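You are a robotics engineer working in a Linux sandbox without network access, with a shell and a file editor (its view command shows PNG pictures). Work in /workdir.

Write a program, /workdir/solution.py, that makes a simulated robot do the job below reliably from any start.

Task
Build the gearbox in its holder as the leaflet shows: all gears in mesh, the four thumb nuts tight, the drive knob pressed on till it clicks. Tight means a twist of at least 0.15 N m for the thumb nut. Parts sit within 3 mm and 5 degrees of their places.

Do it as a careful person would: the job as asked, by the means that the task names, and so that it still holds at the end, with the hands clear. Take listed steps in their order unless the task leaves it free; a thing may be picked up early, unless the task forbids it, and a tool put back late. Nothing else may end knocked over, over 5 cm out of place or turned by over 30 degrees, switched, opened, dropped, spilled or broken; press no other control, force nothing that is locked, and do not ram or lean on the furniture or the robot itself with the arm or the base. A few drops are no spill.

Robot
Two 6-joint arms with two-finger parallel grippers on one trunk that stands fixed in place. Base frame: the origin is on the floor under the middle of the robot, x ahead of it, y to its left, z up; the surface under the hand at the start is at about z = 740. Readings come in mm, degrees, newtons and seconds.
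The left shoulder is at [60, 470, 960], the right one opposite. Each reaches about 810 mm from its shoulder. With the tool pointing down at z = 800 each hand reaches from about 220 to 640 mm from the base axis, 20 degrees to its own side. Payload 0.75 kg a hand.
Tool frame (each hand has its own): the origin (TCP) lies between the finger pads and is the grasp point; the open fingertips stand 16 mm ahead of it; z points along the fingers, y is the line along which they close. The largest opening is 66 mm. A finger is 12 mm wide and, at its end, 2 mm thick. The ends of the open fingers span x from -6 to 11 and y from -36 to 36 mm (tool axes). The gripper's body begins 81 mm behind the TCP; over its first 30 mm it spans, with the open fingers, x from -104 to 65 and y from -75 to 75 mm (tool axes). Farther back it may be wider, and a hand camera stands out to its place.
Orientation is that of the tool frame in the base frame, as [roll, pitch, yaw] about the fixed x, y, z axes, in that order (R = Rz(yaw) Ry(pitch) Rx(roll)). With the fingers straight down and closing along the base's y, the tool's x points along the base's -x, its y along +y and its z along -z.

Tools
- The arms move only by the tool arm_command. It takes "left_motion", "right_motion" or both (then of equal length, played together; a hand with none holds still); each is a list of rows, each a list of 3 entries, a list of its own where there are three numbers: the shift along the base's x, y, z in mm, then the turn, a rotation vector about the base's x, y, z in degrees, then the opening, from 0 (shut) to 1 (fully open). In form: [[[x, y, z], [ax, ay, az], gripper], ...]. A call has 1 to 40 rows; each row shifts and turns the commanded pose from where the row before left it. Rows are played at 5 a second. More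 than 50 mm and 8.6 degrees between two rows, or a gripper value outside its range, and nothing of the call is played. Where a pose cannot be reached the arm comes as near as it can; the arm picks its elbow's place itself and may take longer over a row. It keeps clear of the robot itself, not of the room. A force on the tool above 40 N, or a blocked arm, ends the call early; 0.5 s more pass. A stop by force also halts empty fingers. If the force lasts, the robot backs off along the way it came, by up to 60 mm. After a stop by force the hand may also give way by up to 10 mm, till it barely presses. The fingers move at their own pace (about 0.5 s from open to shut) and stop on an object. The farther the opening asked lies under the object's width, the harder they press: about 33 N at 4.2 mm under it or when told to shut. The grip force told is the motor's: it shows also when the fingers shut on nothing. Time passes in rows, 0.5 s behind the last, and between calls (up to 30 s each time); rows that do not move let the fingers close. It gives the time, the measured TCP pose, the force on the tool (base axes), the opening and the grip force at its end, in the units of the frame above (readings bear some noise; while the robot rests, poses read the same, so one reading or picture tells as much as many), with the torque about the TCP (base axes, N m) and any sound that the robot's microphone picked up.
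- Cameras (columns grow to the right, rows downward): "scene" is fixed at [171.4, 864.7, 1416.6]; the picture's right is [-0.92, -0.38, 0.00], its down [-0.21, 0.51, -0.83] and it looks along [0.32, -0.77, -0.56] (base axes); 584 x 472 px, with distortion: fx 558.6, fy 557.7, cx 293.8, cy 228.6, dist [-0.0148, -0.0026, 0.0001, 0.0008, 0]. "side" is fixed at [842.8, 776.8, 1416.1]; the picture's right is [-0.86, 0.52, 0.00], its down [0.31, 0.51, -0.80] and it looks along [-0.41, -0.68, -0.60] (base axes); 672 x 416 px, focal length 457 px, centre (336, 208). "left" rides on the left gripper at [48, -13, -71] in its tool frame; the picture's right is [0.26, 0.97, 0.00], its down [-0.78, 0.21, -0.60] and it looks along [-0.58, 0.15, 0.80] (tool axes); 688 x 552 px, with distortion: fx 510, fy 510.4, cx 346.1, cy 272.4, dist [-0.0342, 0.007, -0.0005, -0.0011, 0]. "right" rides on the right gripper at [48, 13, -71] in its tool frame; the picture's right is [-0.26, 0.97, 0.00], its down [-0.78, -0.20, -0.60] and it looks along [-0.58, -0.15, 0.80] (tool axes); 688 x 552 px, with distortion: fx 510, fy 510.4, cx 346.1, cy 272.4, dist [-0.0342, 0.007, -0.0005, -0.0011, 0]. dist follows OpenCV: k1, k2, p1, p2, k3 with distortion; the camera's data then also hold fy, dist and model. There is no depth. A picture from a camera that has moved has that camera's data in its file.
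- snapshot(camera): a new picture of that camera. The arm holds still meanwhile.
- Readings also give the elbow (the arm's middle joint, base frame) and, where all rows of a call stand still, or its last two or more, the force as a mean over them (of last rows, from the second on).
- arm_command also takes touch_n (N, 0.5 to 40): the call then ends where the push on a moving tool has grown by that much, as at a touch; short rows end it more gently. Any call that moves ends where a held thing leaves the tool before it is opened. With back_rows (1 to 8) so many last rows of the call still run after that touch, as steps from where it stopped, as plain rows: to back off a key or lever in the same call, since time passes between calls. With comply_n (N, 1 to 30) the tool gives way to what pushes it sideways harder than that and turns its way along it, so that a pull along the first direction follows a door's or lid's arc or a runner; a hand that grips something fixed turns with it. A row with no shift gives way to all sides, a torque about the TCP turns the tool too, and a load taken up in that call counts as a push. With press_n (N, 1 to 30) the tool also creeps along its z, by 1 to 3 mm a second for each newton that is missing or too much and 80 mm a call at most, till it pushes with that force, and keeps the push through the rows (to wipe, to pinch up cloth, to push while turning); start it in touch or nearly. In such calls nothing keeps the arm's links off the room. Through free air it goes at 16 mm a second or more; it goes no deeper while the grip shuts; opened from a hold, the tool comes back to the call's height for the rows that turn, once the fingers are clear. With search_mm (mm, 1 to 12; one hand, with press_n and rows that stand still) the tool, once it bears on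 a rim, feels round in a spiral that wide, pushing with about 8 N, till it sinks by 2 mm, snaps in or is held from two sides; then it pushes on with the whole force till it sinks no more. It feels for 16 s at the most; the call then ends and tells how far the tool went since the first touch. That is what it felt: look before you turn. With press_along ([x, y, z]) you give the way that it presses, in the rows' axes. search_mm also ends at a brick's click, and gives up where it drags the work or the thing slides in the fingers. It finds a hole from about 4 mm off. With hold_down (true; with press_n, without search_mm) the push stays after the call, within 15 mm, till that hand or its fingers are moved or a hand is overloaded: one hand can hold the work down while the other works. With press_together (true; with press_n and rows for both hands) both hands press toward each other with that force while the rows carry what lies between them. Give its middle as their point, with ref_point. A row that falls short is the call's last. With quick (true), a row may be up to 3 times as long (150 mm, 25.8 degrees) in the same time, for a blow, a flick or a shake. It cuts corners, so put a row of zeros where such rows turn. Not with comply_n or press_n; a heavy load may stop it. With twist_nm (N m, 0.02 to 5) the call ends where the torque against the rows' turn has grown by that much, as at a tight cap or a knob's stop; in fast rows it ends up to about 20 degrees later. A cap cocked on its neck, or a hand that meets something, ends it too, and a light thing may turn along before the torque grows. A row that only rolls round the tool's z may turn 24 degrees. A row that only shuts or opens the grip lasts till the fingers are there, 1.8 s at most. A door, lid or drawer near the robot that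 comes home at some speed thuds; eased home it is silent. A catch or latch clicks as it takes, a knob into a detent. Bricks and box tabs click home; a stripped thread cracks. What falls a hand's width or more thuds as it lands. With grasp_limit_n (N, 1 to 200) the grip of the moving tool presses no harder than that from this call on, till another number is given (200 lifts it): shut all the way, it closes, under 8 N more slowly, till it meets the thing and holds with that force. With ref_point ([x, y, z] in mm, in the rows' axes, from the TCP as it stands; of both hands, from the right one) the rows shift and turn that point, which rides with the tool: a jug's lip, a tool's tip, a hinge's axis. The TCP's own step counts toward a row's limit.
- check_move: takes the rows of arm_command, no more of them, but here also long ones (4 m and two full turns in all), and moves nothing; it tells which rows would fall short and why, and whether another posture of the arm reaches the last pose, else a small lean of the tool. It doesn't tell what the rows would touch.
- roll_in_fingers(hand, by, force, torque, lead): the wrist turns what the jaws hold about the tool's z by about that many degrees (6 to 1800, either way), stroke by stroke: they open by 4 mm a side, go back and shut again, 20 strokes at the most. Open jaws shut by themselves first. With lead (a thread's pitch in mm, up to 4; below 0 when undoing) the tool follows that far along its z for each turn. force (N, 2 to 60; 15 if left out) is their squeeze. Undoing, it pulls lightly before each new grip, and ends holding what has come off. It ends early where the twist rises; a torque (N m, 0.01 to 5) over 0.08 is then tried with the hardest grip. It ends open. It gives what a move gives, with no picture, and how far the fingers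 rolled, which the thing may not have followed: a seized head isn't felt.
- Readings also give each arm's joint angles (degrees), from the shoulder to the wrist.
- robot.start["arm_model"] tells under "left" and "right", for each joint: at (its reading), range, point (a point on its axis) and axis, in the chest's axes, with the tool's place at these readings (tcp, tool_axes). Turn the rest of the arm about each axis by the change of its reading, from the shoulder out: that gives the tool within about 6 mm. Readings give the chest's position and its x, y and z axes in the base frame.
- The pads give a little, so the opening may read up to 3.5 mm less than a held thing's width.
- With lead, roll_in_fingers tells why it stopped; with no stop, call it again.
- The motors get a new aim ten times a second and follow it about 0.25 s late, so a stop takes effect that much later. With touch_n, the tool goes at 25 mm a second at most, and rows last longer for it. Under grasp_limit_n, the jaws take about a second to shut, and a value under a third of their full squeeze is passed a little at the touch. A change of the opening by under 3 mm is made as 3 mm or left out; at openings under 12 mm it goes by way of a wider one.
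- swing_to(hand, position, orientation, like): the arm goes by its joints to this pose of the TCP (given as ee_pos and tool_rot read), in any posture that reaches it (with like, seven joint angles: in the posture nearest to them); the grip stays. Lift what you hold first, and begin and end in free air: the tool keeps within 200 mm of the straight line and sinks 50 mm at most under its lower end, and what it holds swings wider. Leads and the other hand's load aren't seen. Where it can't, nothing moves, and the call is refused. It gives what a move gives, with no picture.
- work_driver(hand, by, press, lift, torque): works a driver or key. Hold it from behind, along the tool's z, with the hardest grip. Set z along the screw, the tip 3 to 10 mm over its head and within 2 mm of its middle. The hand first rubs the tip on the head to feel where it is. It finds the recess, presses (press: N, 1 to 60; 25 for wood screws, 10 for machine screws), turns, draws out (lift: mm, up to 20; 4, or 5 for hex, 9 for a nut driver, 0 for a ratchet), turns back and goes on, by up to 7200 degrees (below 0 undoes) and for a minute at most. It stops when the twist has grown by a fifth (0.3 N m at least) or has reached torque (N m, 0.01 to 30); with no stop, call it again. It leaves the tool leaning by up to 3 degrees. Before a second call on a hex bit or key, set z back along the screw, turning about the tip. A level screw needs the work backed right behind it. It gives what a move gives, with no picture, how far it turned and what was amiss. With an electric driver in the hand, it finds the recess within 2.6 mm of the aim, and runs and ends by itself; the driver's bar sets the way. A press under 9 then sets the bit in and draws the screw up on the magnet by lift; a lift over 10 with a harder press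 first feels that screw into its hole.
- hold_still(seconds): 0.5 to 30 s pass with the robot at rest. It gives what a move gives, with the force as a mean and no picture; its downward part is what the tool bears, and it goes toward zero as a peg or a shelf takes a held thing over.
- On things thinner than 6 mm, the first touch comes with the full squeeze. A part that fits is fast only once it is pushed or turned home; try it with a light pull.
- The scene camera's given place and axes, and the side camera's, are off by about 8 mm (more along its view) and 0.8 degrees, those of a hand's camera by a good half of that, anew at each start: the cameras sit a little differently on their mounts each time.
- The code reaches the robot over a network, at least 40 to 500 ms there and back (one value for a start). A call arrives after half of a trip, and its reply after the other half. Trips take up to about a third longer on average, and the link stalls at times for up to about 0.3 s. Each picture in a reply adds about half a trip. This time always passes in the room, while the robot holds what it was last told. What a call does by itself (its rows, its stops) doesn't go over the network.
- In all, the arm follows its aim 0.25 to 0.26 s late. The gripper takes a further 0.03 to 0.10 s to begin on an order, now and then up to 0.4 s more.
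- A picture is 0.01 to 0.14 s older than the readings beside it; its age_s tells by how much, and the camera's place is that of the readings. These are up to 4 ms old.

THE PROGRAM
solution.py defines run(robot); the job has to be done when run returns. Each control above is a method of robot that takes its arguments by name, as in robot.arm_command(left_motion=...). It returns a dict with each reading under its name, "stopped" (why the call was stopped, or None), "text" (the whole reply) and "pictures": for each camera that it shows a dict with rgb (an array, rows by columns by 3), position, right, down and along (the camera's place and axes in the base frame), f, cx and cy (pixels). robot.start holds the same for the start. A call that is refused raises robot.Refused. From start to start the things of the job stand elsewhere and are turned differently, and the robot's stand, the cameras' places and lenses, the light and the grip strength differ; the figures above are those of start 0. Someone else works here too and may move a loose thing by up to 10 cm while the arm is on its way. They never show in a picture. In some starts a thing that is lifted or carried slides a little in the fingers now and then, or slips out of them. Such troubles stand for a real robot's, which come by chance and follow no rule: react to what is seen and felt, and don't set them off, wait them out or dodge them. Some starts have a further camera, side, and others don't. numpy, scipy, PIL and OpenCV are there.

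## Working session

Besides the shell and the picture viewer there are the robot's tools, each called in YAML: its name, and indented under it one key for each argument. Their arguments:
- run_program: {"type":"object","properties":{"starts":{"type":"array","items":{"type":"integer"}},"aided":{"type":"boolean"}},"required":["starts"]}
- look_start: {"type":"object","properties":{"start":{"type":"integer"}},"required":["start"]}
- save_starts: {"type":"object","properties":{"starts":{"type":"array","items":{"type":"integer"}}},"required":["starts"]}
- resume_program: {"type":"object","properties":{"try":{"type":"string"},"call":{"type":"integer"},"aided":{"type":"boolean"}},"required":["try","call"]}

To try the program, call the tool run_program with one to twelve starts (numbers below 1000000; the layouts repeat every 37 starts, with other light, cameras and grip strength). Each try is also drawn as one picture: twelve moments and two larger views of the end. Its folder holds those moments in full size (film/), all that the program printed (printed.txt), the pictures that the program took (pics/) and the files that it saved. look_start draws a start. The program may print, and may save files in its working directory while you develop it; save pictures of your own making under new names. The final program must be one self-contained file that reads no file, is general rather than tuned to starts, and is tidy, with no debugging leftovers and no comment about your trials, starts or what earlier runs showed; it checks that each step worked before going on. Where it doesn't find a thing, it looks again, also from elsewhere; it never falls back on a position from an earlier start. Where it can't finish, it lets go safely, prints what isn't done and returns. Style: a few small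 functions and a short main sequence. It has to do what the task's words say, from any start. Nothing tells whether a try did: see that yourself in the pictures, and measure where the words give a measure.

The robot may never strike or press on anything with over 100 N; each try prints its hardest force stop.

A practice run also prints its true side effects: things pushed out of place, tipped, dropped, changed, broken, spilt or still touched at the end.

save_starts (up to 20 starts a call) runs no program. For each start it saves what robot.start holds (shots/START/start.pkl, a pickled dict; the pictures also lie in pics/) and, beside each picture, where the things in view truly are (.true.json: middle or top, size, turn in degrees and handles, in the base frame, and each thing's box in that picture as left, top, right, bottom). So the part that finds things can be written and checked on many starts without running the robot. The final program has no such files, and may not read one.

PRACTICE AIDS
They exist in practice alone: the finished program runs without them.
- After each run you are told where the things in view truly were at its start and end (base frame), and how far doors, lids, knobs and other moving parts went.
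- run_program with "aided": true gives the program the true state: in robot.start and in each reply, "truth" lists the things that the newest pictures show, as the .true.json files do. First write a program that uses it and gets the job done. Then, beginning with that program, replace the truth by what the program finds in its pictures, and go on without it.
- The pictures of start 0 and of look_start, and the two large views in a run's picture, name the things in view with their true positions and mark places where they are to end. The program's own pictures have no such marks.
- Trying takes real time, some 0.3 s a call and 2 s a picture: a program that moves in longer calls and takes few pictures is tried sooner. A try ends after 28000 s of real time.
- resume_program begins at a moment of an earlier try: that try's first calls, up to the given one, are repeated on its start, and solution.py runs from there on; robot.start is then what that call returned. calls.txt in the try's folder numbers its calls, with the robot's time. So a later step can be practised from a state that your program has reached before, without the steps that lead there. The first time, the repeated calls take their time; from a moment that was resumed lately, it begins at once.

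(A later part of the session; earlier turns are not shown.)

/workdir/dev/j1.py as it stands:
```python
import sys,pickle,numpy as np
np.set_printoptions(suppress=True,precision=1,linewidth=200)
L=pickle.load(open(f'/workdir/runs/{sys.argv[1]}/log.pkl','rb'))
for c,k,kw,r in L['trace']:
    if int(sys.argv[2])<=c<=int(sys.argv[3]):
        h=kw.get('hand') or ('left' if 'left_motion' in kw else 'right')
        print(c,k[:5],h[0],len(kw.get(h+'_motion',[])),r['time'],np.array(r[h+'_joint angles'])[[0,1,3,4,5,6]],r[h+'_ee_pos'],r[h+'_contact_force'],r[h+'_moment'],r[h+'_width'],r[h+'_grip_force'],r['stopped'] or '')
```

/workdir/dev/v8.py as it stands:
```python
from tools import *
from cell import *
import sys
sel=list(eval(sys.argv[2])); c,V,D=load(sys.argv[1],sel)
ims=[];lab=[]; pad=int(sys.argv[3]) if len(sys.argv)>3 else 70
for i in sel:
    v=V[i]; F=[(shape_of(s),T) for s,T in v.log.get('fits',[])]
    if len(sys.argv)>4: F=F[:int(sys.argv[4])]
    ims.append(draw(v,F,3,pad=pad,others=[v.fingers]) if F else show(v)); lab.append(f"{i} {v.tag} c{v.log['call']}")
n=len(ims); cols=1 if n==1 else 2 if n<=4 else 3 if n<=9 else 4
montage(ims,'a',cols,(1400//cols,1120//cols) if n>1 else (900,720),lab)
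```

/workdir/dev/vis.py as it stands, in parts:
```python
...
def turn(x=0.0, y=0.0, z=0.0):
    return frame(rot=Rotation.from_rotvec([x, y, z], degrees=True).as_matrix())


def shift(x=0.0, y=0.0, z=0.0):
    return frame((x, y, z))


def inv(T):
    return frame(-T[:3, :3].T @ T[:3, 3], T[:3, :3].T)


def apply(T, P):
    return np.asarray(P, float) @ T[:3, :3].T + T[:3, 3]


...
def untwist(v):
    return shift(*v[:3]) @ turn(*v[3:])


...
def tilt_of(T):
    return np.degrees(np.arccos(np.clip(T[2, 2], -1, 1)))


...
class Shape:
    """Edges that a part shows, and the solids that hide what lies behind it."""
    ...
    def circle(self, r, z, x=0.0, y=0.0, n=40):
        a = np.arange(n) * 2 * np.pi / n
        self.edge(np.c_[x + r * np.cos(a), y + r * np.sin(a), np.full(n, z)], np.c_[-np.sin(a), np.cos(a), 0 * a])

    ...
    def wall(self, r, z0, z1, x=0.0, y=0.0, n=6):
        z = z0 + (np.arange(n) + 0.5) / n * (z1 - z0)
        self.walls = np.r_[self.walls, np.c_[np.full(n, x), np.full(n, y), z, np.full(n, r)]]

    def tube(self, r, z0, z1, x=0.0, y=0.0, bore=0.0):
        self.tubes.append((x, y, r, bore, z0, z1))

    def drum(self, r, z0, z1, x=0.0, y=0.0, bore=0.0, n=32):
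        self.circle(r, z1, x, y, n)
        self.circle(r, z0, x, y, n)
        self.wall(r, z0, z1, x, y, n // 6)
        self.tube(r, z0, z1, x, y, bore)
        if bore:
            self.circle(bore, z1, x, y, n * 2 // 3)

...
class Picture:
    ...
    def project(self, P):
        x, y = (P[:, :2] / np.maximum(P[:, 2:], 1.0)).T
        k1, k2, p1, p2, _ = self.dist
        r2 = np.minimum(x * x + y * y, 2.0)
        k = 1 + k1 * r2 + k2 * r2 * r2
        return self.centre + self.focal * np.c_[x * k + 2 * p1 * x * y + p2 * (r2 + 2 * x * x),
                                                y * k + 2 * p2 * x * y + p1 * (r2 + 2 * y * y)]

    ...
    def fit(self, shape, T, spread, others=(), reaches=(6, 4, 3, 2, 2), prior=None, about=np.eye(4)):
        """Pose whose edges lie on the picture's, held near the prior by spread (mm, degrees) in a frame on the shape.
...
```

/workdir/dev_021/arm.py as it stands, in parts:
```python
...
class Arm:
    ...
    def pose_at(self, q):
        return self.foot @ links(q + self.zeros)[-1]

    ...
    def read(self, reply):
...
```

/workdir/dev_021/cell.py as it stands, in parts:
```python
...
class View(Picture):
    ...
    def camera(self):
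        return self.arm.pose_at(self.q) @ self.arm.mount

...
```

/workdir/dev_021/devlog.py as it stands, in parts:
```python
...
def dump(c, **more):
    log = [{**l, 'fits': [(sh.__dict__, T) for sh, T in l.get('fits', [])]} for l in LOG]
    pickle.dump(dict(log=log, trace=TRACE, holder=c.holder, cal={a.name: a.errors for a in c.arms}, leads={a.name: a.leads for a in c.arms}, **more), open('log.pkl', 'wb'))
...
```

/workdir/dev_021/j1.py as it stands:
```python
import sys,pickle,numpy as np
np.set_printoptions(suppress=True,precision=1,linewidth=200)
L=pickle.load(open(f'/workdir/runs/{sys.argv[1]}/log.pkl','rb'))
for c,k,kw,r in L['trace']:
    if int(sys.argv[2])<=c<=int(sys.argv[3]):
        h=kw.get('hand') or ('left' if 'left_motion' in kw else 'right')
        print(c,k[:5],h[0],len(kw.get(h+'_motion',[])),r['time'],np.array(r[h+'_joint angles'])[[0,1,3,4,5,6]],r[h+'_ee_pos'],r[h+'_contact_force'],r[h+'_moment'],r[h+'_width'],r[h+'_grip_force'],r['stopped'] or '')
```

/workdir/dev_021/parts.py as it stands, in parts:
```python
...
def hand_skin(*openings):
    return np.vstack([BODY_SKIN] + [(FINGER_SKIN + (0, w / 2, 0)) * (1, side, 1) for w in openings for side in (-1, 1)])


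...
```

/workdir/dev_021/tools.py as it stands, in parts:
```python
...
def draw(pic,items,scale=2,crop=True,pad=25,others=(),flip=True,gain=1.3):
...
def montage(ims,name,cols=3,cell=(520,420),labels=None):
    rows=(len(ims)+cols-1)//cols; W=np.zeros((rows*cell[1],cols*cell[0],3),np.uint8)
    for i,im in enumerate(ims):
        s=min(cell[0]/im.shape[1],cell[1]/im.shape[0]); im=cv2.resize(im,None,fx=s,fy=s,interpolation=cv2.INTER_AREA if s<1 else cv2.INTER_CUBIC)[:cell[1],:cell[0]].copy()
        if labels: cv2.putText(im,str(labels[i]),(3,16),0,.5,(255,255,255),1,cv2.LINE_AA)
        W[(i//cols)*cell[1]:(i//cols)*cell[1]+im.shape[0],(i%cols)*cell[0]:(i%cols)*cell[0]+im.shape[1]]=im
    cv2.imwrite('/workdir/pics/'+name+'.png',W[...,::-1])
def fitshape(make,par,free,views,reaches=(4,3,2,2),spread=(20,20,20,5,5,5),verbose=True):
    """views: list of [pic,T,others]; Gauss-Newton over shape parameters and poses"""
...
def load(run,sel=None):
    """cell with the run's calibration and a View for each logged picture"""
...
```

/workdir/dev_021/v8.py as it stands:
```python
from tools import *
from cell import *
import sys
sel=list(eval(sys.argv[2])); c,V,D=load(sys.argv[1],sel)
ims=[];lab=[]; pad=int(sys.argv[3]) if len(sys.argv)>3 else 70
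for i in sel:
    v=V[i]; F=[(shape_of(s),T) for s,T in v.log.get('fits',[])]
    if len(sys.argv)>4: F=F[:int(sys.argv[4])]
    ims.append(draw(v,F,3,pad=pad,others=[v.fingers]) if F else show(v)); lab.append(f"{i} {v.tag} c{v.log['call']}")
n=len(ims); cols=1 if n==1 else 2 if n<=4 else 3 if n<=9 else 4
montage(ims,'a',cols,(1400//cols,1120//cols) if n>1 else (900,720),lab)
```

```bash
cd /workdir/dev; cat > q9.py <<'E'
from tools import *
from cell import *
c,V,D=load('022_start0'); R=c.arms[1]
ims=[]
for v in V:
    q,w=v.log['other']; T=inv(v.camera)@R.pose_at(q)
    im=np.clip(v.rgb*2.2,0,255).astype(np.uint8)
    for p in v.project(apply(T,hand_skin(w)[::3])): cv2.circle(im,tuple(p.astype(int)),0,(0,255,0),-1)
    ims.append(im[::-1,::-1])
montage(ims[:6],'a',3,(600,480))
E
python3 q9.py
```

```text
(no output)
```

View /workdir/pics/a.png

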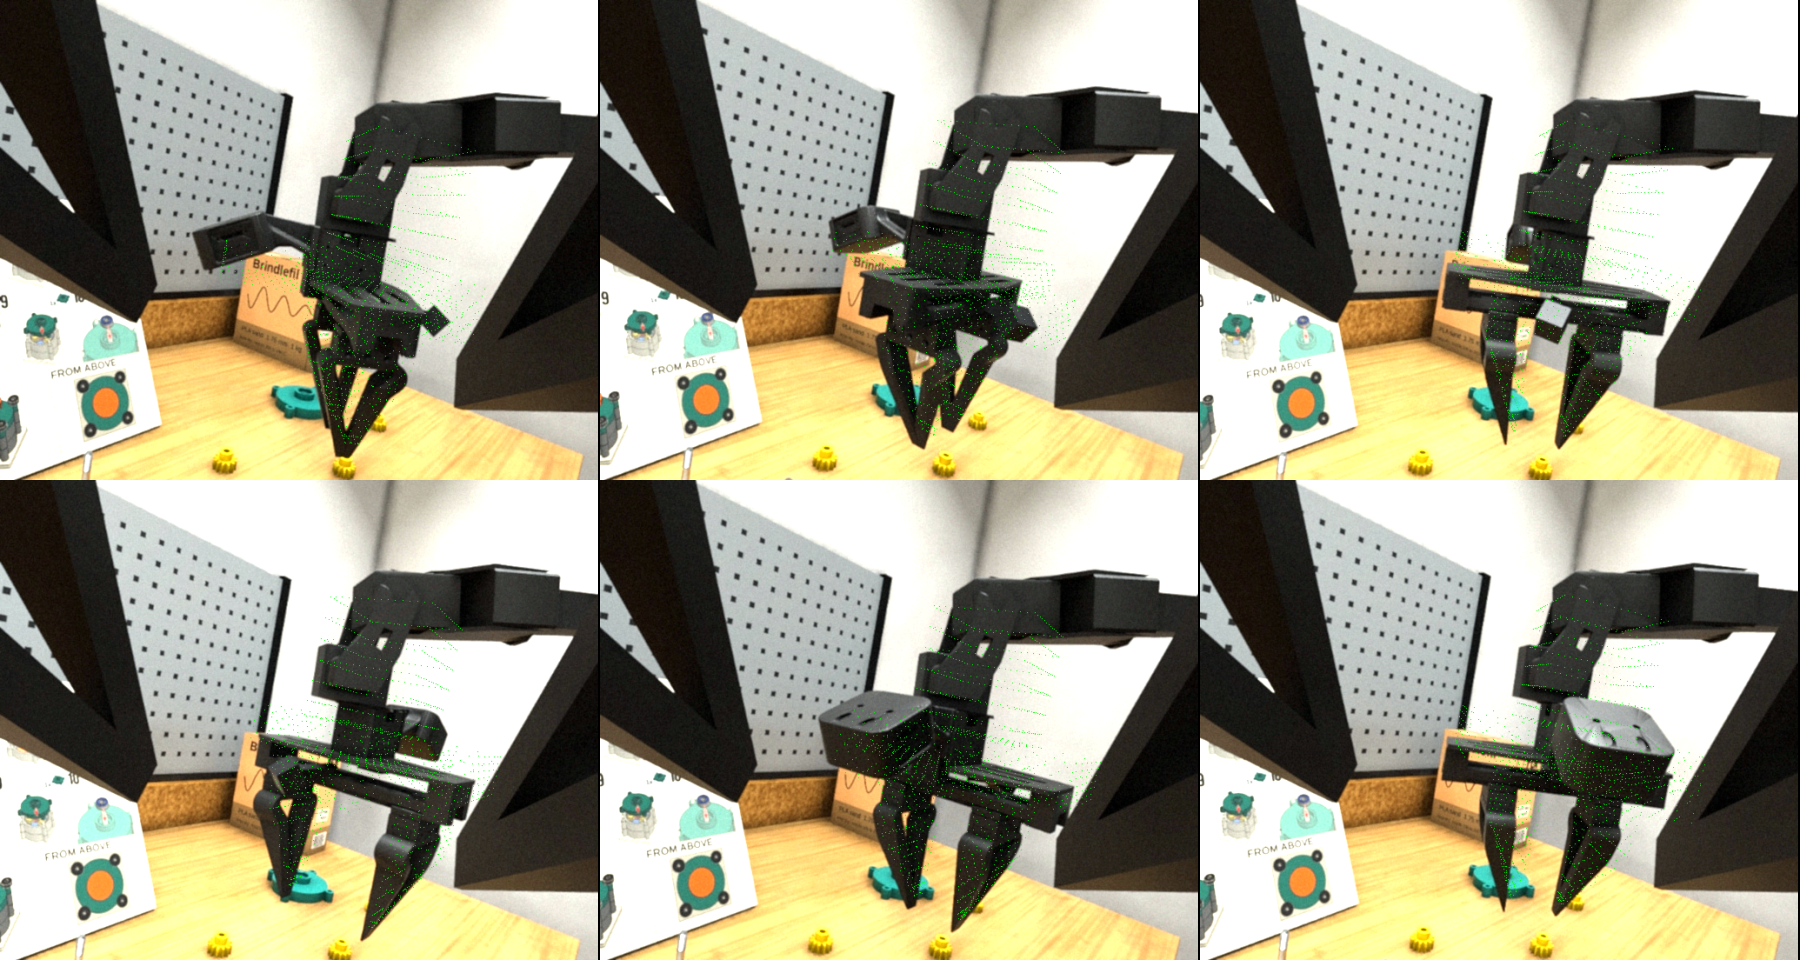

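```bash
cd /workdir/dev; cat > q10.py <<'E'
from tools import *
from cell import *
import sys
c,V,D=load('022_start0'); R=c.arms[1]
ims=[]
for i in eval(sys.argv[1]):
    v=V[i]; im=(255*(v.rgb[::-1,::-1]/255.)**.45).astype(np.uint8)
    x0,y0=220,220; im=cv2.resize(im[y0:552,x0:560],None,fx=2.7,fy=2.7,interpolation=cv2.INTER_CUBIC)
    ims.append(im)
cv2.imwrite('/workdir/pics/a.png',np.hstack(ims)[...,::-1]); print(ims[0].shape)
E
python3 q10.py "[0,2]"; cp ../pics/a.png ../pics/b.png; python3 q10.py "[1,3]"
```

```text
(896, 918, 3)
(896, 918, 3)
```

View /workdir/pics/b.png

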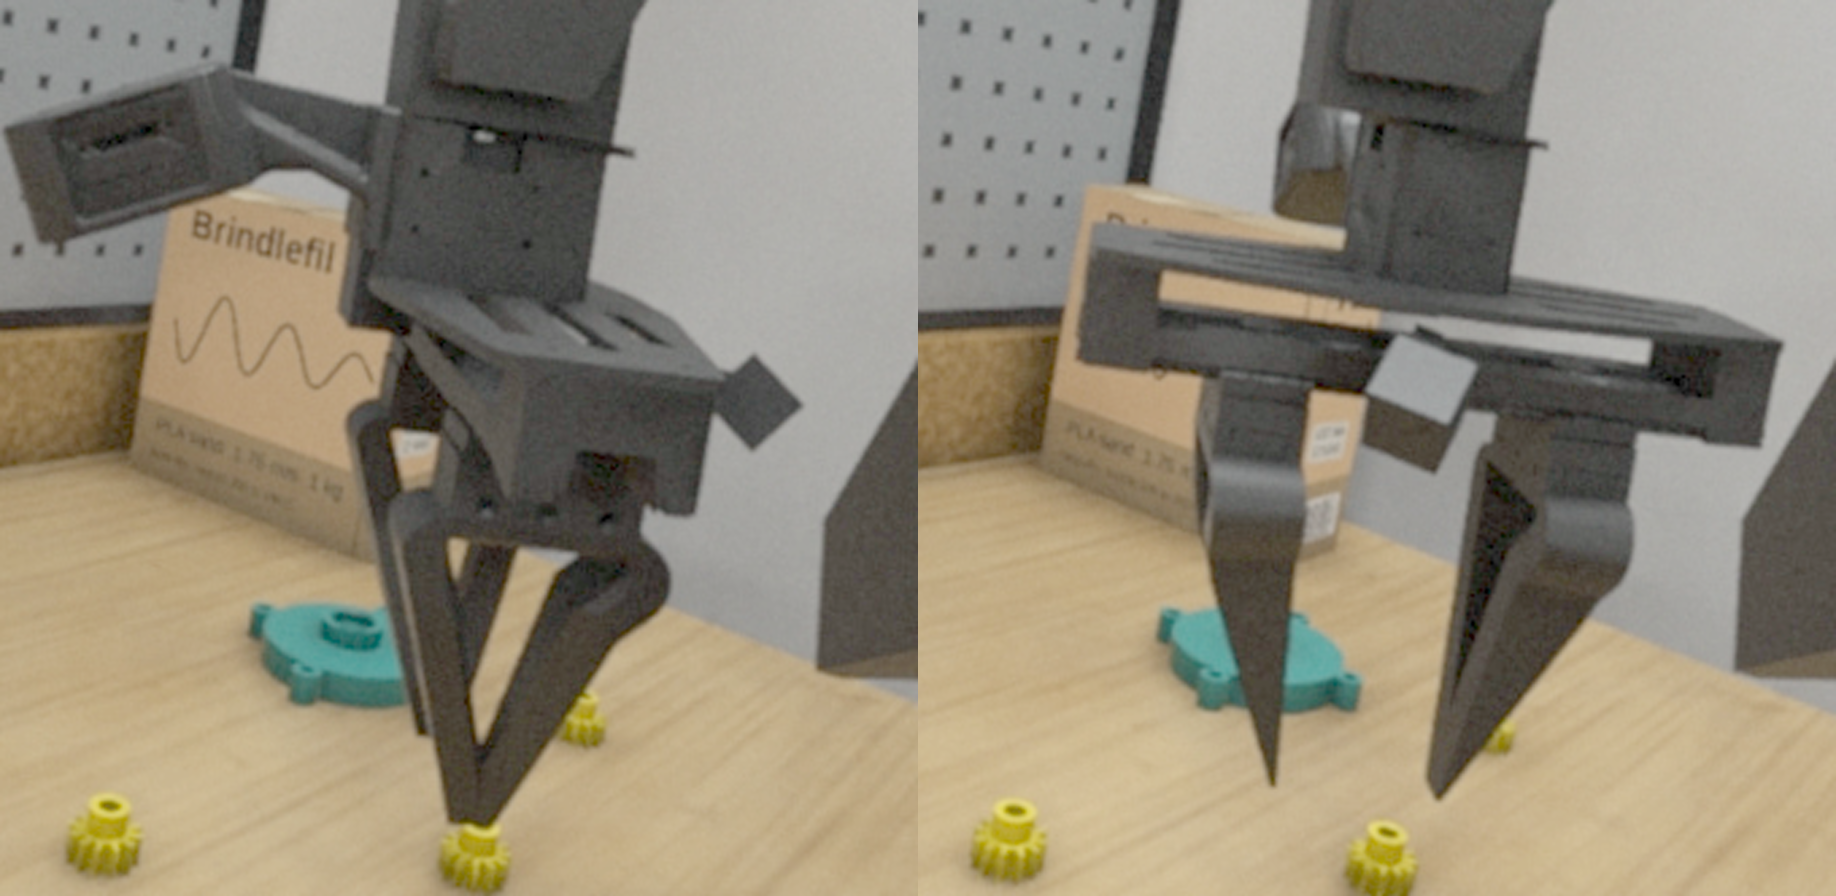

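View /workdir/pics/a.png

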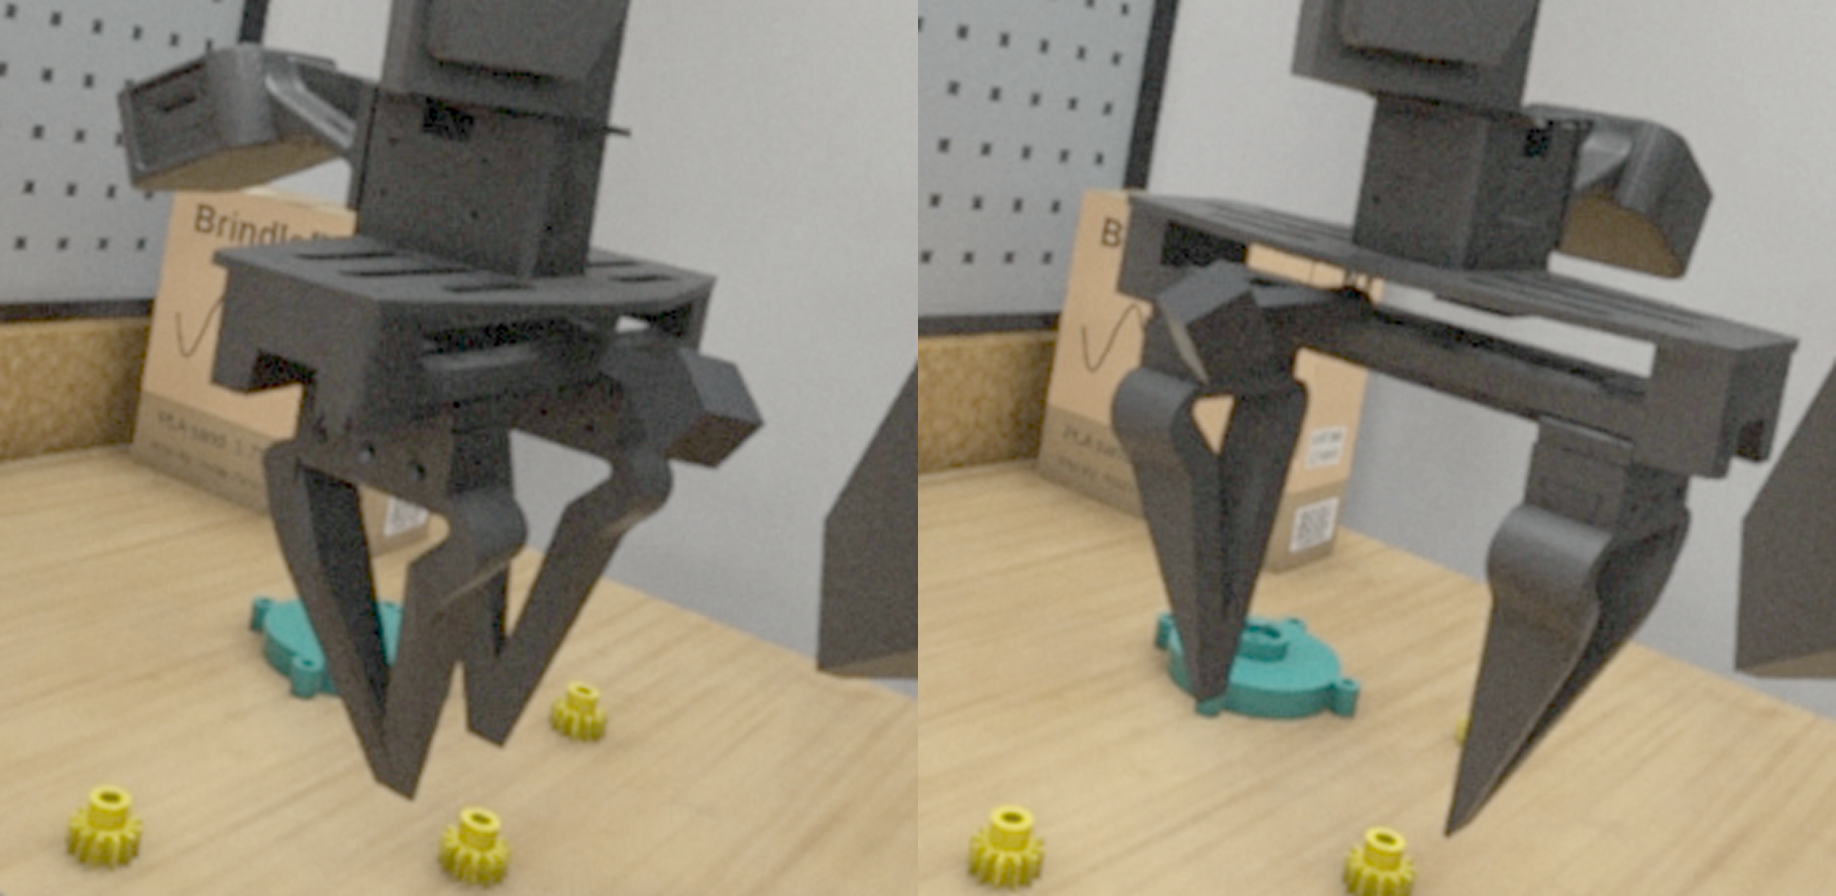

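```bash
cd /workdir/dev; cat > q11.py <<'E'
from tools import *
from cell import *
c,V,D=load('022_start0'); R=c.arms[1]
O=[(0,'t-',1,452,820),(0,'t+',1,492,822),(0,'t-',-1,422,735),(0,'top-',1,525,362),(0,'top+',1,718,380),(0,'bot-',1,512,512),(0,'bot+',1,694,515),(0,'top-',-1,370,282),
(1,'t-',1,377,772),(1,'t+',1,413,799),(1,'t-',-1,468,727),(1,'t+',-1,502,744),(1,'top-',1,215,256),(1,'top+',1,380,302),(1,'bot-',1,212,383),(1,'top+',-1,716,279),
(2,'t+',1,356,786),(2,'t+',-1,520,799),(2,'top+',1,174,250),(2,'bot+',1,160,358),(2,'top-',1,177,226),(2,'top+',-1,865,345),(2,'bot+',-1,842,446),
(3,'t+',-1,531,836),(3,'top+',1,212,197),(3,'bot+',1,201,286),(3,'top+',-1,820,352),(3,'top-',-1,880,343),(3,'bot+',-1,797,477),(3,'bot-',-1,850,459),
(0,'cA',1,756,355),(1,'cA',1,678,350),(2,'cA',1,489,334),(1,'cB',1,735,362),(2,'cB',1,560,365),(1,'cC',1,763,422),(2,'cC',1,534,423),(1,'cD',1,709,411),(2,'cD',1,450,390),
(1,'cE',1,716,466),(2,'cE',1,519,470),(1,'cF',1,660,455),(2,'cF',1,443,440),(0,'kn',1,670,580),(1,'kn',1,505,545),(2,'kn',1,1255-918,520),(1,'kn',-1,655,490),(2,'kn',-1,1590-918,545)]
names=sorted({o[1] for o in O}-{'t-','t+'}); init=dict(zip(names,[(0,70,-90) if n[0] in 'tb' else (50,10,-75) for n in names]))
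def px(u,v): return np.array([687-((u+.5)/2.7-.5+220),551-((v+.5)/2.7-.5+220)])
def res(x):
    E=untwist(x[:6]); P=dict(zip(names,x[7:].reshape(-1,3))); out=[]
    for i,n,s,u,w in O:
        v=V[i]; q,wd=v.log['other']; T=E@inv(v.camera)@R.pose_at(q+np.r_[0,0,0,0,0,x[6]])
        p=np.array([-1 if n=='t-' else 8.4,wd/2+.7,16.3]) if n in('t-','t+') else P[n]+(0,wd/2*(n=='kn'),0)
        out+=list(v.project(apply(T,[p*(1,s,1)]))[0]-px(u,w))
    return np.r_[out,x[:7]/(15,15,15,4,4,4,3)]
r=least_squares(res,np.r_[np.zeros(7),np.concatenate([init[n] for n in names])],loss='soft_l1')
print(r.x[:7],np.abs(r.fun).max(),r.fun.std())
for n,p in zip(names,r.x[7:].reshape(-1,3)): print(n,p)
pickle.dump(r.x[:7],open('q11.pkl','wb'))
E
python3 q11.py
```

```text
[17.72 -3.67 -8.01  0.51 -1.22 -2.37  1.64] 17.66222042787129 2.1076924960611576
bot+ [ 14.64  73.78 -72.51]
bot- [-17.35  73.71 -71.19]
cA [ 47.24  17.03 -91.22]
cB [ 53.29   4.35 -89.19]
cC [ 62.78  10.34 -80.52]
cD [ 57.52  24.65 -82.93]
cE [ 55.14   9.13 -69.71]
cF [ 49.03  22.23 -71.77]
kn [ 27.39  17.11 -48.54]
top+ [ 16.14  73.75 -95.16]
top- [-20.89  73.92 -94.45]
```

```bash
cd /workdir/dev; grep -n "planet gear 5" ../runs/021_start1/printed.txt; sed -n '/== planet gear 5/,/setback 2/p' ../runs/021_start1/printed.txt | cut -c1-200; python3 j1.py 021_start1 378 386 | cut -c1-250
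```

```text
449:== planet gear 5: call 374 t 589 cpu 60 real 1130
== planet gear 5: call 374 t 589 cpu 60 real 1130
   move [-0.02 -0.02  0.32  0.08 -0.29  0.19] [-1. -1.  1.  1. -1. -0.] [-1.2  -0.02 -1.12] F -4.0
  [pic 82 call 376 t 594]
  see planet gear [-0.51 -2.29  0.65 -0.04 -0.01  0.24] share 0.86 seen 1.00
  grip right merit -11.0 lean 25 swing -34 [ 312.39 -410.68  740.66]
   move [ 0.04 -0.09 -0.04 -0.9   0.17  1.07] [ 1.  1. -0. -1.  1.  1.] [ 1.61 -0.58  0.34] F 2.9
   move [-0.22 -0.27  0.38  0.9  -0.04 -0.71] [ 0.  1. -0. -1.  0.  1.] [-0.11  0.7   0.8 ] F 0.5
   line [-1.57 -0.15] [-0.04  0.23 -0.26] h 6.6 F 0.5
   line [ 3.06 -3.01] [-13.82  -6.21  -0.93] h 16.4 F -1.5
   line [ 25.56 -96.26] [-19.83 -16.68  -8.1 ] h 1.6 F 1.0
   line [ -7.76 -71.74] [-17.29  -6.4   -7.63] h 31.3 F -3.4
   line [ -0.02 -65.94] [-14.4   -7.35  -7.19] h 13.4 F 2.1
   line [  0.95 -70.92] [-15.25  -8.26  -7.86] h 13.5 F 0.7
   line [  0.8  -71.93] [-15.73  -8.4   -7.26] h 13.6 F 0.3
  !! 385 ['stops so far: 1, the hardest at 40 N', 'stopped in row 6 (right hand): the force on the tool passed its limit at 40 N (the readings are from after the stop); the commanded pose is now the m
planet gear: the right arm stopped in row 6 (right hand): the force on the tool passed its limit at 40 N (the readings are from after the stop); the commanded pose is now the measured one
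== setback 2: call 385 t 610 cpu 61 real 1155
378 arm_c r 5 599.2 [ 27.6   9.3 154.4 -94.4  14.  140.6] [303.6, -396.7, 773.6] [0.5, -0.1, 0.5] [0.15, 0.07, 0.03] 28.6 0.1 
379 arm_c r 4 600.5 [ 12.9   4.3 154.5 -93.5  -5.4 129.5] [310.4, -393.9, 788.8] [1.1, 1.4, -1.5] [-0.15, -0.03, -0.07] 28.6 0.1 
380 arm_c r 5 602.1 [  27.3    5.9  156.  -123.8  -14.8  168.5] [232.8, -332.8, 774.8] [2.4, 0.2, 1.0] [-0.07, -0.18, 0.01] 28.6 0.1 
381 arm_c r 5 604.1 [ 27.4   1.4 155.6 -25.3  -7.8  70.7] [307.1, -329.1, 809.9] [3.7, 0.6, -3.4] [-0.16, 0.08, 0.0] 28.6 0.0 
382 arm_c r 4 605.8 [ 28.1   4.5 155.5  67.   -5.4 -22.1] [297.8, -362.8, 788.5] [-3.0, -3.1, 2.1] [0.07, 0.1, 0.03] 28.6 0.1 
383 arm_c r 6 606.8 [ 28.1   4.3 155.5  80.7  -4.  -36.1] [292.7, -361.3, 787.0] [-1.5, -1.2, 0.7] [-0.15, -0.07, -0.03] 28.6 0.1 
384 arm_c r 6 607.5 [ 28.1   4.3 155.5  82.3  -3.7 -37. ] [292.2, -360.6, 786.9] [-1.6, -0.3, 0.3] [-0.11, -0.12, -0.11] 28.6 0.1 
385 arm_c r 8 609.5 [ 28.3  12.2 154.  118.1 -25.8 -73.7] [269.6, -444.9, 765.0] [-1.3, 0.6, 9.2] [0.44, -0.01, 0.07] 28.3 0.2 stopped in row 6 (right hand): the force on the tool passed its limit at 40 N (the readings are from after the stop); the c
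386 swing r 0 610.3 [ 28.2  12.2 153.9 118.5 -25.9 -74.1] [269.5, -444.9, 765.1] [-2.1, -0.8, 6.3] [0.39, 0.0, 0.08] 28.4 0.0 
```

```bash
cd /workdir/dev; sed -n '/== down 2/,$p' ../runs/021_start27/printed.txt | grep -E "pic|see|in hand|==|thumb" | tr '\n' ' ' | sed -e 's/\[pic/\n[pic/g' | grep -E "see|hand" | cut -c1-170 | head -50
```

```text
[pic 113 call 604 t 1116]   see thumb nut [-0.51  0.4   0.5  -0.02  0.03  0.18] share 0.88 seen 1.00   at pick [-0.16 -0.05 -0.04 -0.65 -0.04  0.53] F 3.3   
[pic 114 call 612 t 1130]   in hand [ 0.14  0.61 -0.33 -0.73  0.82  0.49] share 0.77 7 width 20.8   
[pic 115 call 615 t 1135]   in hand [-0.33  0.06  0.12  0.65  0.13  1.15] share 0.71 15 width 20.8   !! 630 ['heard: thud'] ['heard', 'pictures']   
[pic 116 call 633 t 1163]   see thumb nut [ 1.74 -4.96  0.98  0.11 -0.12 -0.62] share 0.28 seen 1.00   see thumb nut [ 1.74 -4.96  0.98  0.11 -0.12 -0.62] share 0.28 seen
[pic 117 call 635 t 1166]   see thumb nut [-2.94 -5.42  0.08  0.02 -0.07  0.84] share 0.29 seen 1.00   see thumb nut [-3.98  4.9  19.85  0.05  0.11  0.71] share 0.30 seen
[pic 120 call 643 t 1184]   see thumb nut [ 1.77  8.04 -0.4   0.01 -0.03 -2.29] share 0.74 seen 1.00   at pick [-0.8   0.29 -0.62 -0.   -0.05  0.07] F 2.5   
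[pic 121 call 649 t 1193]   in hand [ 2.5  -0.49 -2.53  0.6   0.29 -3.81] share 0.60 15 width 20.3   
[pic 122 call 652 t 1200]   in hand [ 0.87  0.19 -0.97 -0.21 -0.15  0.4 ] share 0.60 15 width 20.3   
[pic 123 call 661 t 1216]   see thumb nut [-2.31 -6.02 -0.61 -0.13  0.13  3.2 ] share 0.47 seen 1.00   see thumb nut [-2.31 -6.02 -0.61 -0.13  0.13  3.2 ] share 0.47 seen
[pic 124 call 663 t 1219]   see thumb nut [ 0.55 -6.46 -0.06 -0.1  -0.03  4.33] share 0.44 seen 1.00   see thumb nut [ 0.55 -6.46 -0.06 -0.1  -0.03  4.33] share 0.44 seen
[pic 182 call 795 t 1420]   see thumb nut [-0.29  0.03  0.13  0.   -0.    0.01] share 0.89 seen 0.87   at pick [-0.33 -0.29  0.19  0.1  -0.07  0.15] F 2.2   
[pic 183 call 802 t 1435]   in hand [-1.29  0.41  0.39  0.13 20.35 -0.15] share 0.55 15 width 20.8   !! 807 ['heard: thud'] ['heard', 'pictures']   
[pic 184 call 812 t 1461]   see thumb nut [ 7.15  9.95  0.01  0.   -0.   -0.69] share 0.06 seen 1.00 thumb nut: it is not where it was == setback 3: call 812 t 1461 cpu 9
[pic 186 call 816 t 1466]   see thumb nut [-0.19 -0.36 -0.16  0.01  0.01  5.64] share 0.74 seen 1.00   at pick [ 0.27 -0.32 -0.03 -0.04 -0.   -0.04] F 2.1   
[pic 187 call 822 t 1476]   in hand [-0.98 -0.26 -3.85 -0.01  1.75 -0.08] share 0.53 15 width 20.3   
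[pic 188 call 825 t 1484]   in hand [ 0.3   0.15 -0.41 -0.66 -0.89 -0.08] share 0.58 15 width 20.3   
[pic 189 call 832 t 1495]   in hand [ 0.3  -0.03 -0.4   0.03 -0.61 -0.05] share 0.55 15 width 20.3   
[pic 190 call 839 t 1506]   in hand [-0.71 -0.04  0.8  -0.45  1.29 -0.08] share 0.58 15 width 20.3   
[pic 191 call 846 t 1516]   in hand [ 0.38  0.   -0.31  0.2   0.76 -0.05] share 0.52 15 width 20.3   
[pic 192 call 855 t 1530]   in hand [ 0.2   0.13 -0.22 -0.45  0.12 -0.09] share 0.54 15 width 20.3 thumb nut: it does not go in == setback 4: call 866 t 1548 cpu 98 real 
[pic 193 call 874 t 1562]   see thumb nut [-0.8   4.   -0.41 -0.01  0.01  5.02] share 0.76 seen 1.00   at pick [ 0.73 -0.3   0.24  0.13  0.27  0.11] F 1.5   
[pic 194 call 880 t 1572]   in hand [ 2.21 -0.3  -3.18 -0.25 -0.36 -4.43] share 0.58 15 width 20.3   
[pic 195 call 883 t 1578]   in hand [ 0.89  0.16 -0.92 -0.09  0.58  0.48] share 0.46 15 width 20.3 thumb nut: it cannot be made out in the fingers == setback 5: call 883 
[pic 196 call 892 t 1596]   see thumb nut [-0.25  2.24 -0.38  0.    0.01  8.32] share 0.75 seen 1.00   at pick [ 1.45 -0.34  0.46  0.04  0.56  0.3 ] F 1.9   
[pic 197 call 899 t 1606]   in hand [ 2.23 -0.25 -2.73 -0.1   0.13 -6.1 ] share 0.60 15 width 20.3   
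[pic 198 call 902 t 1614]   in hand [ 1.09  0.03 -1.16  0.02  0.49  0.73] share 0.48 15 width 20.3 thumb nut: it cannot be made out in the fingers == setback 6: call 902 
[pic 199 call 910 t 1629]   see thumb nut [-0.36  1.46 -0.43 -0.01  0.02  7.81] share 0.77 seen 1.00   at pick [ 1.31  0.32  0.31  0.03  0.38 -0.26] F 1.8   
[pic 200 call 916 t 1639]   in hand [ 1.9  -0.25 -2.99  0.18  0.49 -5.1 ] share 0.61 15 width 20.3   
[pic 201 call 919 t 1646]   in hand [ 0.9   0.12 -1.04  0.05 -0.11  0.4 ] share 0.49 15 width 20.3 thumb nut: it cannot be made out in the fingers == setback 7: call 919 
```

```bash
cd /workdir/dev; python3 v8.py 021_start27 "[113,114,115,116,120,121,183,193,194]" 30 1
```

```text
(no output)
```

View /workdir/pics/a.png

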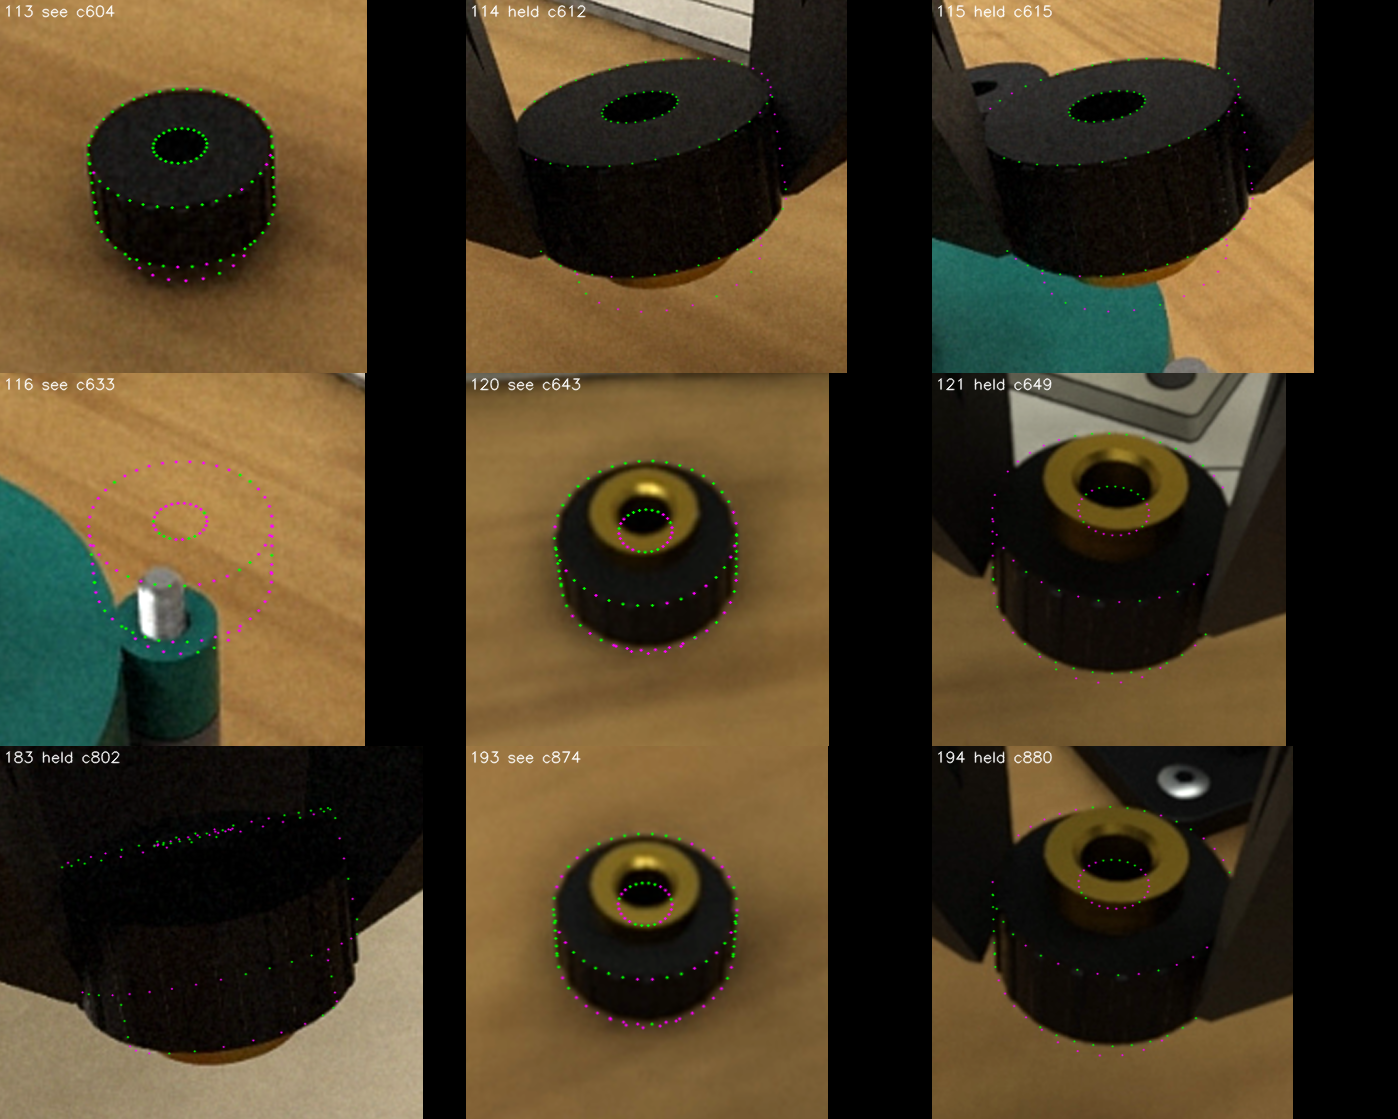

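```bash
cd /workdir/dev; cat > q12.py <<'E'
from tools import *
from cell import *
import vis
_s=Shape.samples
def samples(self,eye):
    d = eye[:2] - self.walls[:, :2]
    a, b = np.arctan2(d[:, 1], d[:, 0]), np.arccos(np.minimum(self.walls[:, 3] / np.hypot(*d.T), 1))
    sides = [self.walls[:, :3] + self.walls[:, 3:] * np.c_[np.cos(c), np.sin(c), 0 * c] for c in (a + b, a - b)]
    return np.vstack([self.points] + sides), np.r_[self.tangents, np.tile([0, 0, 1.0], (2 * len(d), 1))]
Shape.samples=samples
def make(r,z0,rc,zc,bore,cs):
    m=Shape(); m.drum(r,z0,14.6,bore=bore,n=40); m.drum(rc,zc,z0,n=24); m.circle(cs,zc,n=16); return m
par=dict(r=11.03,z0=5.1,rc=6.2,zc=1.0,bore=3.23,cs=4.1)
views=[]
for run in ('021_start27','021_start2','021_start6','021_start5'):
    D=pickle.load(open(f'/workdir/runs/{run}/log.pkl','rb'))
    sel=[i for i,l in enumerate(D['log']) if l['tag']=='held' and abs(l['fits'][0][0]['tubes'][0][2]-11.03)<.01]
    if run[-2:]=='27': sel=[i for i in sel if i<116]+[120,121,193,194]
    sel=sel[-12:]
    c,V,D=load(run,sel)
    for i in sel:
        v=V[i]; T=v.log['fits'][0][1]
        if run[-2:]=='27' and i>116: T=T@shift(z=19.7)@turn(x=180)
        views.append([v,T,[v.fingers]])
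par=fitshape(make,par,['r','z0','rc','zc','bore','cs'],views,(8,6,4,3,2,2),spread=(2,2,2,3,3,3))
montage([draw(v,[(make(**par),T)],3,pad=25,others=o,gain=2) for v,T,o in views[4:12]+views[14::8]],'a',4,(350,330))
E
python3 q12.py
```

```text
{'r': '10.82±0.03', 'z0': '4.74±0.04', 'rc': '6.41±0.03', 'zc': '0.81±0.05', 'bore': '3.27±0.01', 'cs': '3.83±0.06'} share [0.78 0.88 0.91 0.99]
```

View /workdir/pics/a.png

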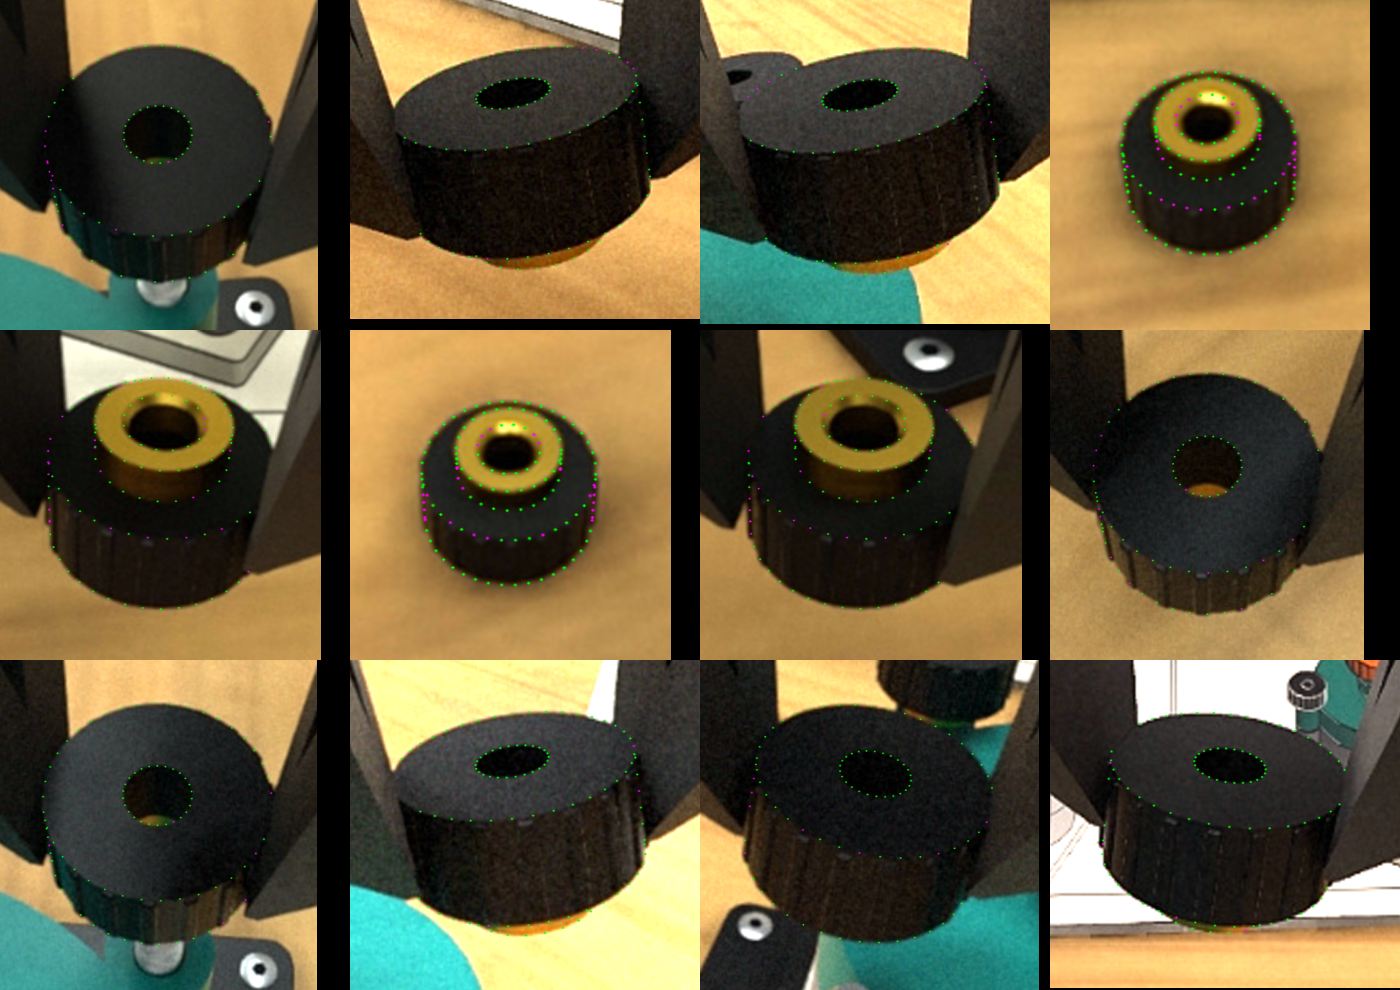

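```bash
cd /workdir/dev; cat > q13.py <<'E'
exec(open('q12.py').read().split('def make')[0])
def make(r,rt,z0,rc,zc,bore):
    m=Shape(); m.circle(rt,14,n=40); m.circle(r,z0,n=40); m.wall(r,z0,14,n=6); m.tube(min(r,rt),z0,14,bore=bore); m.circle(bore,14,n=26); m.drum(rc,zc,z0,n=24); return m
par=dict(r=11,rt=10.9,z0=4,rc=6.5,zc=0,bore=3.3)
views=[];meta=[]
for run in ('021_start27','021_start2','021_start6','021_start5','021_start3'):
    D=pickle.load(open(f'/workdir/runs/{run}/log.pkl','rb'))
    sel=[i for i,l in enumerate(D['log']) if l['tag']=='see' and abs(l['fits'][0][0]['tubes'][0][2]-11.03)<.01 and l['fits'][0][1][2,3]<125 and 30<l['width']<40]
    c,V,D=load(run,sel)
    for i in sel:
        v=V[i]; W=inv(c.holder)@v.camera@v.log['fits'][0][1]; stud=np.sign(W[:2,3])*35.355
        if W[2,3]<78.6 and W[2,3]>70:
            T=inv(v.camera)@c.holder@shift(*stud,W[2,3]+.6); tool=v.arm.pose_at(v.q)
            views.append([v,T,[v.fingers]]); meta.append((run[9:],i,round(180-tilt_of(tool)),T.copy(),tool))
print(len(views))
for free in (['r','rt','z0','bore'],):
  for it in range(3):
    for v,m in zip(views,meta): v[1]=m[3]@shift(z=(inv(m[3])@v[1])[2,3])
    sh=make(**par)
    # scale from the lateral offset along the line of sight
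    out=[]
    for v,m in zip(views,meta):
        T,share,_=v[0].fit(sh,v[1],(3,3,3,.3,.3,.3),v[2],(6,4,3,2,2)); v[1]=T
        eye=inv(m[3])[:3,3]; u=-eye[:2]/np.linalg.norm(eye[:2]); d=(inv(m[3])@T)[:3,3]
        out.append((m[2],d[:2]@u,d[0]*-u[1]+d[1]*u[0],np.linalg.norm(eye[:2]),share))
    out=np.array(out); k=np.median(out[:,1]/out[:,3]); print('scale err',k)
    for lean in np.unique(out[:,0]//5*5): o=out[out[:,0]//5*5==lean]; print('  ',lean,len(o),o.mean(0),o.std(0)[1:3])
    par=fitshape(make,par,free,views,(3,2,2),spread=(.02,.02,.02,.3,.3,.3))
    par={n:x*(1-k) if n in('r','rt','bore') else 14-(14-x)*(1-k) if n=='z0' else x for n,x in par.items()}; print(par)
E
python3 q13.py
```

```text
24
scale err -0.008361537697305561
   0.0 9 [ 0.   -0.48 -0.04 45.63  0.8 ] [0.19 0.34]
   5.0 2 [ 8.   -0.27 -0.02 54.67  0.87] [0.01 0.07]
   25.0 3 [25.   -0.74  0.21 84.21  0.86] [0.24 0.16]
   30.0 8 [30.   -0.36  0.13 79.8   0.76] [0.65 0.19]
   35.0 1 [35.   -0.91  0.48 87.6   0.85] [0. 0.]
   40.0 1 [40.   -0.71  0.15 82.45  0.8 ] [0. 0.]
{'r': '11.12±0.01', 'rt': '10.92±0.01', 'z0': '4.26±0.03', 'bore': '3.29±0.01'} share [0.43 0.82 0.84 0.92]
{'r': np.float64(11.213843817735723), 'rt': np.float64(11.007711475496874), 'z0': np.float64(4.175228024139978), 'rc': 6.5, 'zc': 0, 'bore': np.float64(3.314390218676653)}
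scale err -0.00234615697305133
   0.0 9 [ 0.   -0.09 -0.04 45.63  0.86] [0.21 0.31]
   5.0 2 [ 8.    0.02  0.07 54.67  0.84] [0.01 0.09]
   25.0 3 [25.   -0.38  0.21 84.21  0.88] [0.13 0.16]
   30.0 8 [30.    0.25  0.14 79.8   0.81] [0.74 0.2 ]
   35.0 1 [35.   -0.74  0.5  87.6   0.87] [0. 0.]
   40.0 1 [40.   -0.88  0.21 82.45  0.91] [0. 0.]
{'r': '11.30±0.01', 'rt': '11.00±0.01', 'z0': '4.37±0.03', 'bore': '3.31±0.01'} share [0.69 0.85 0.88 0.93]
{'r': np.float64(11.330450624930888), 'rt': np.float64(11.026752102093786), 'z0': np.float64(4.343278929433133), 'rc': 6.5, 'zc': 0, 'bore': np.float64(3.3198482965034435)}
scale err -0.001647940566811473
   0.0 9 [ 0.    0.06 -0.04 45.63  0.88] [0.2  0.31]
   5.0 2 [ 8.    0.09  0.04 54.67  0.87] [0.02 0.07]
   25.0 3 [25.   -0.37  0.22 84.21  0.9 ] [0.16 0.2 ]
   30.0 8 [30.    0.05  0.18 79.8   0.88] [0.81 0.23]
   35.0 1 [35.   -0.68  0.55 87.6   0.94] [0. 0.]
   40.0 1 [40.   -0.76  0.17 82.45  0.91] [0. 0.]
{'r': '11.35±0.01', 'rt': '11.02±0.01', 'z0': '4.41±0.03', 'bore': '3.32±0.01'} share [0.8  0.88 0.88 0.94]
{'r': np.float64(11.370909403627852), 'rt': np.float64(11.039270561987234), 'z0': np.float64(4.392740930749419), 'rc': 6.5, 'zc': 0, 'bore': np.float64(3.3242381755704398)}
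```

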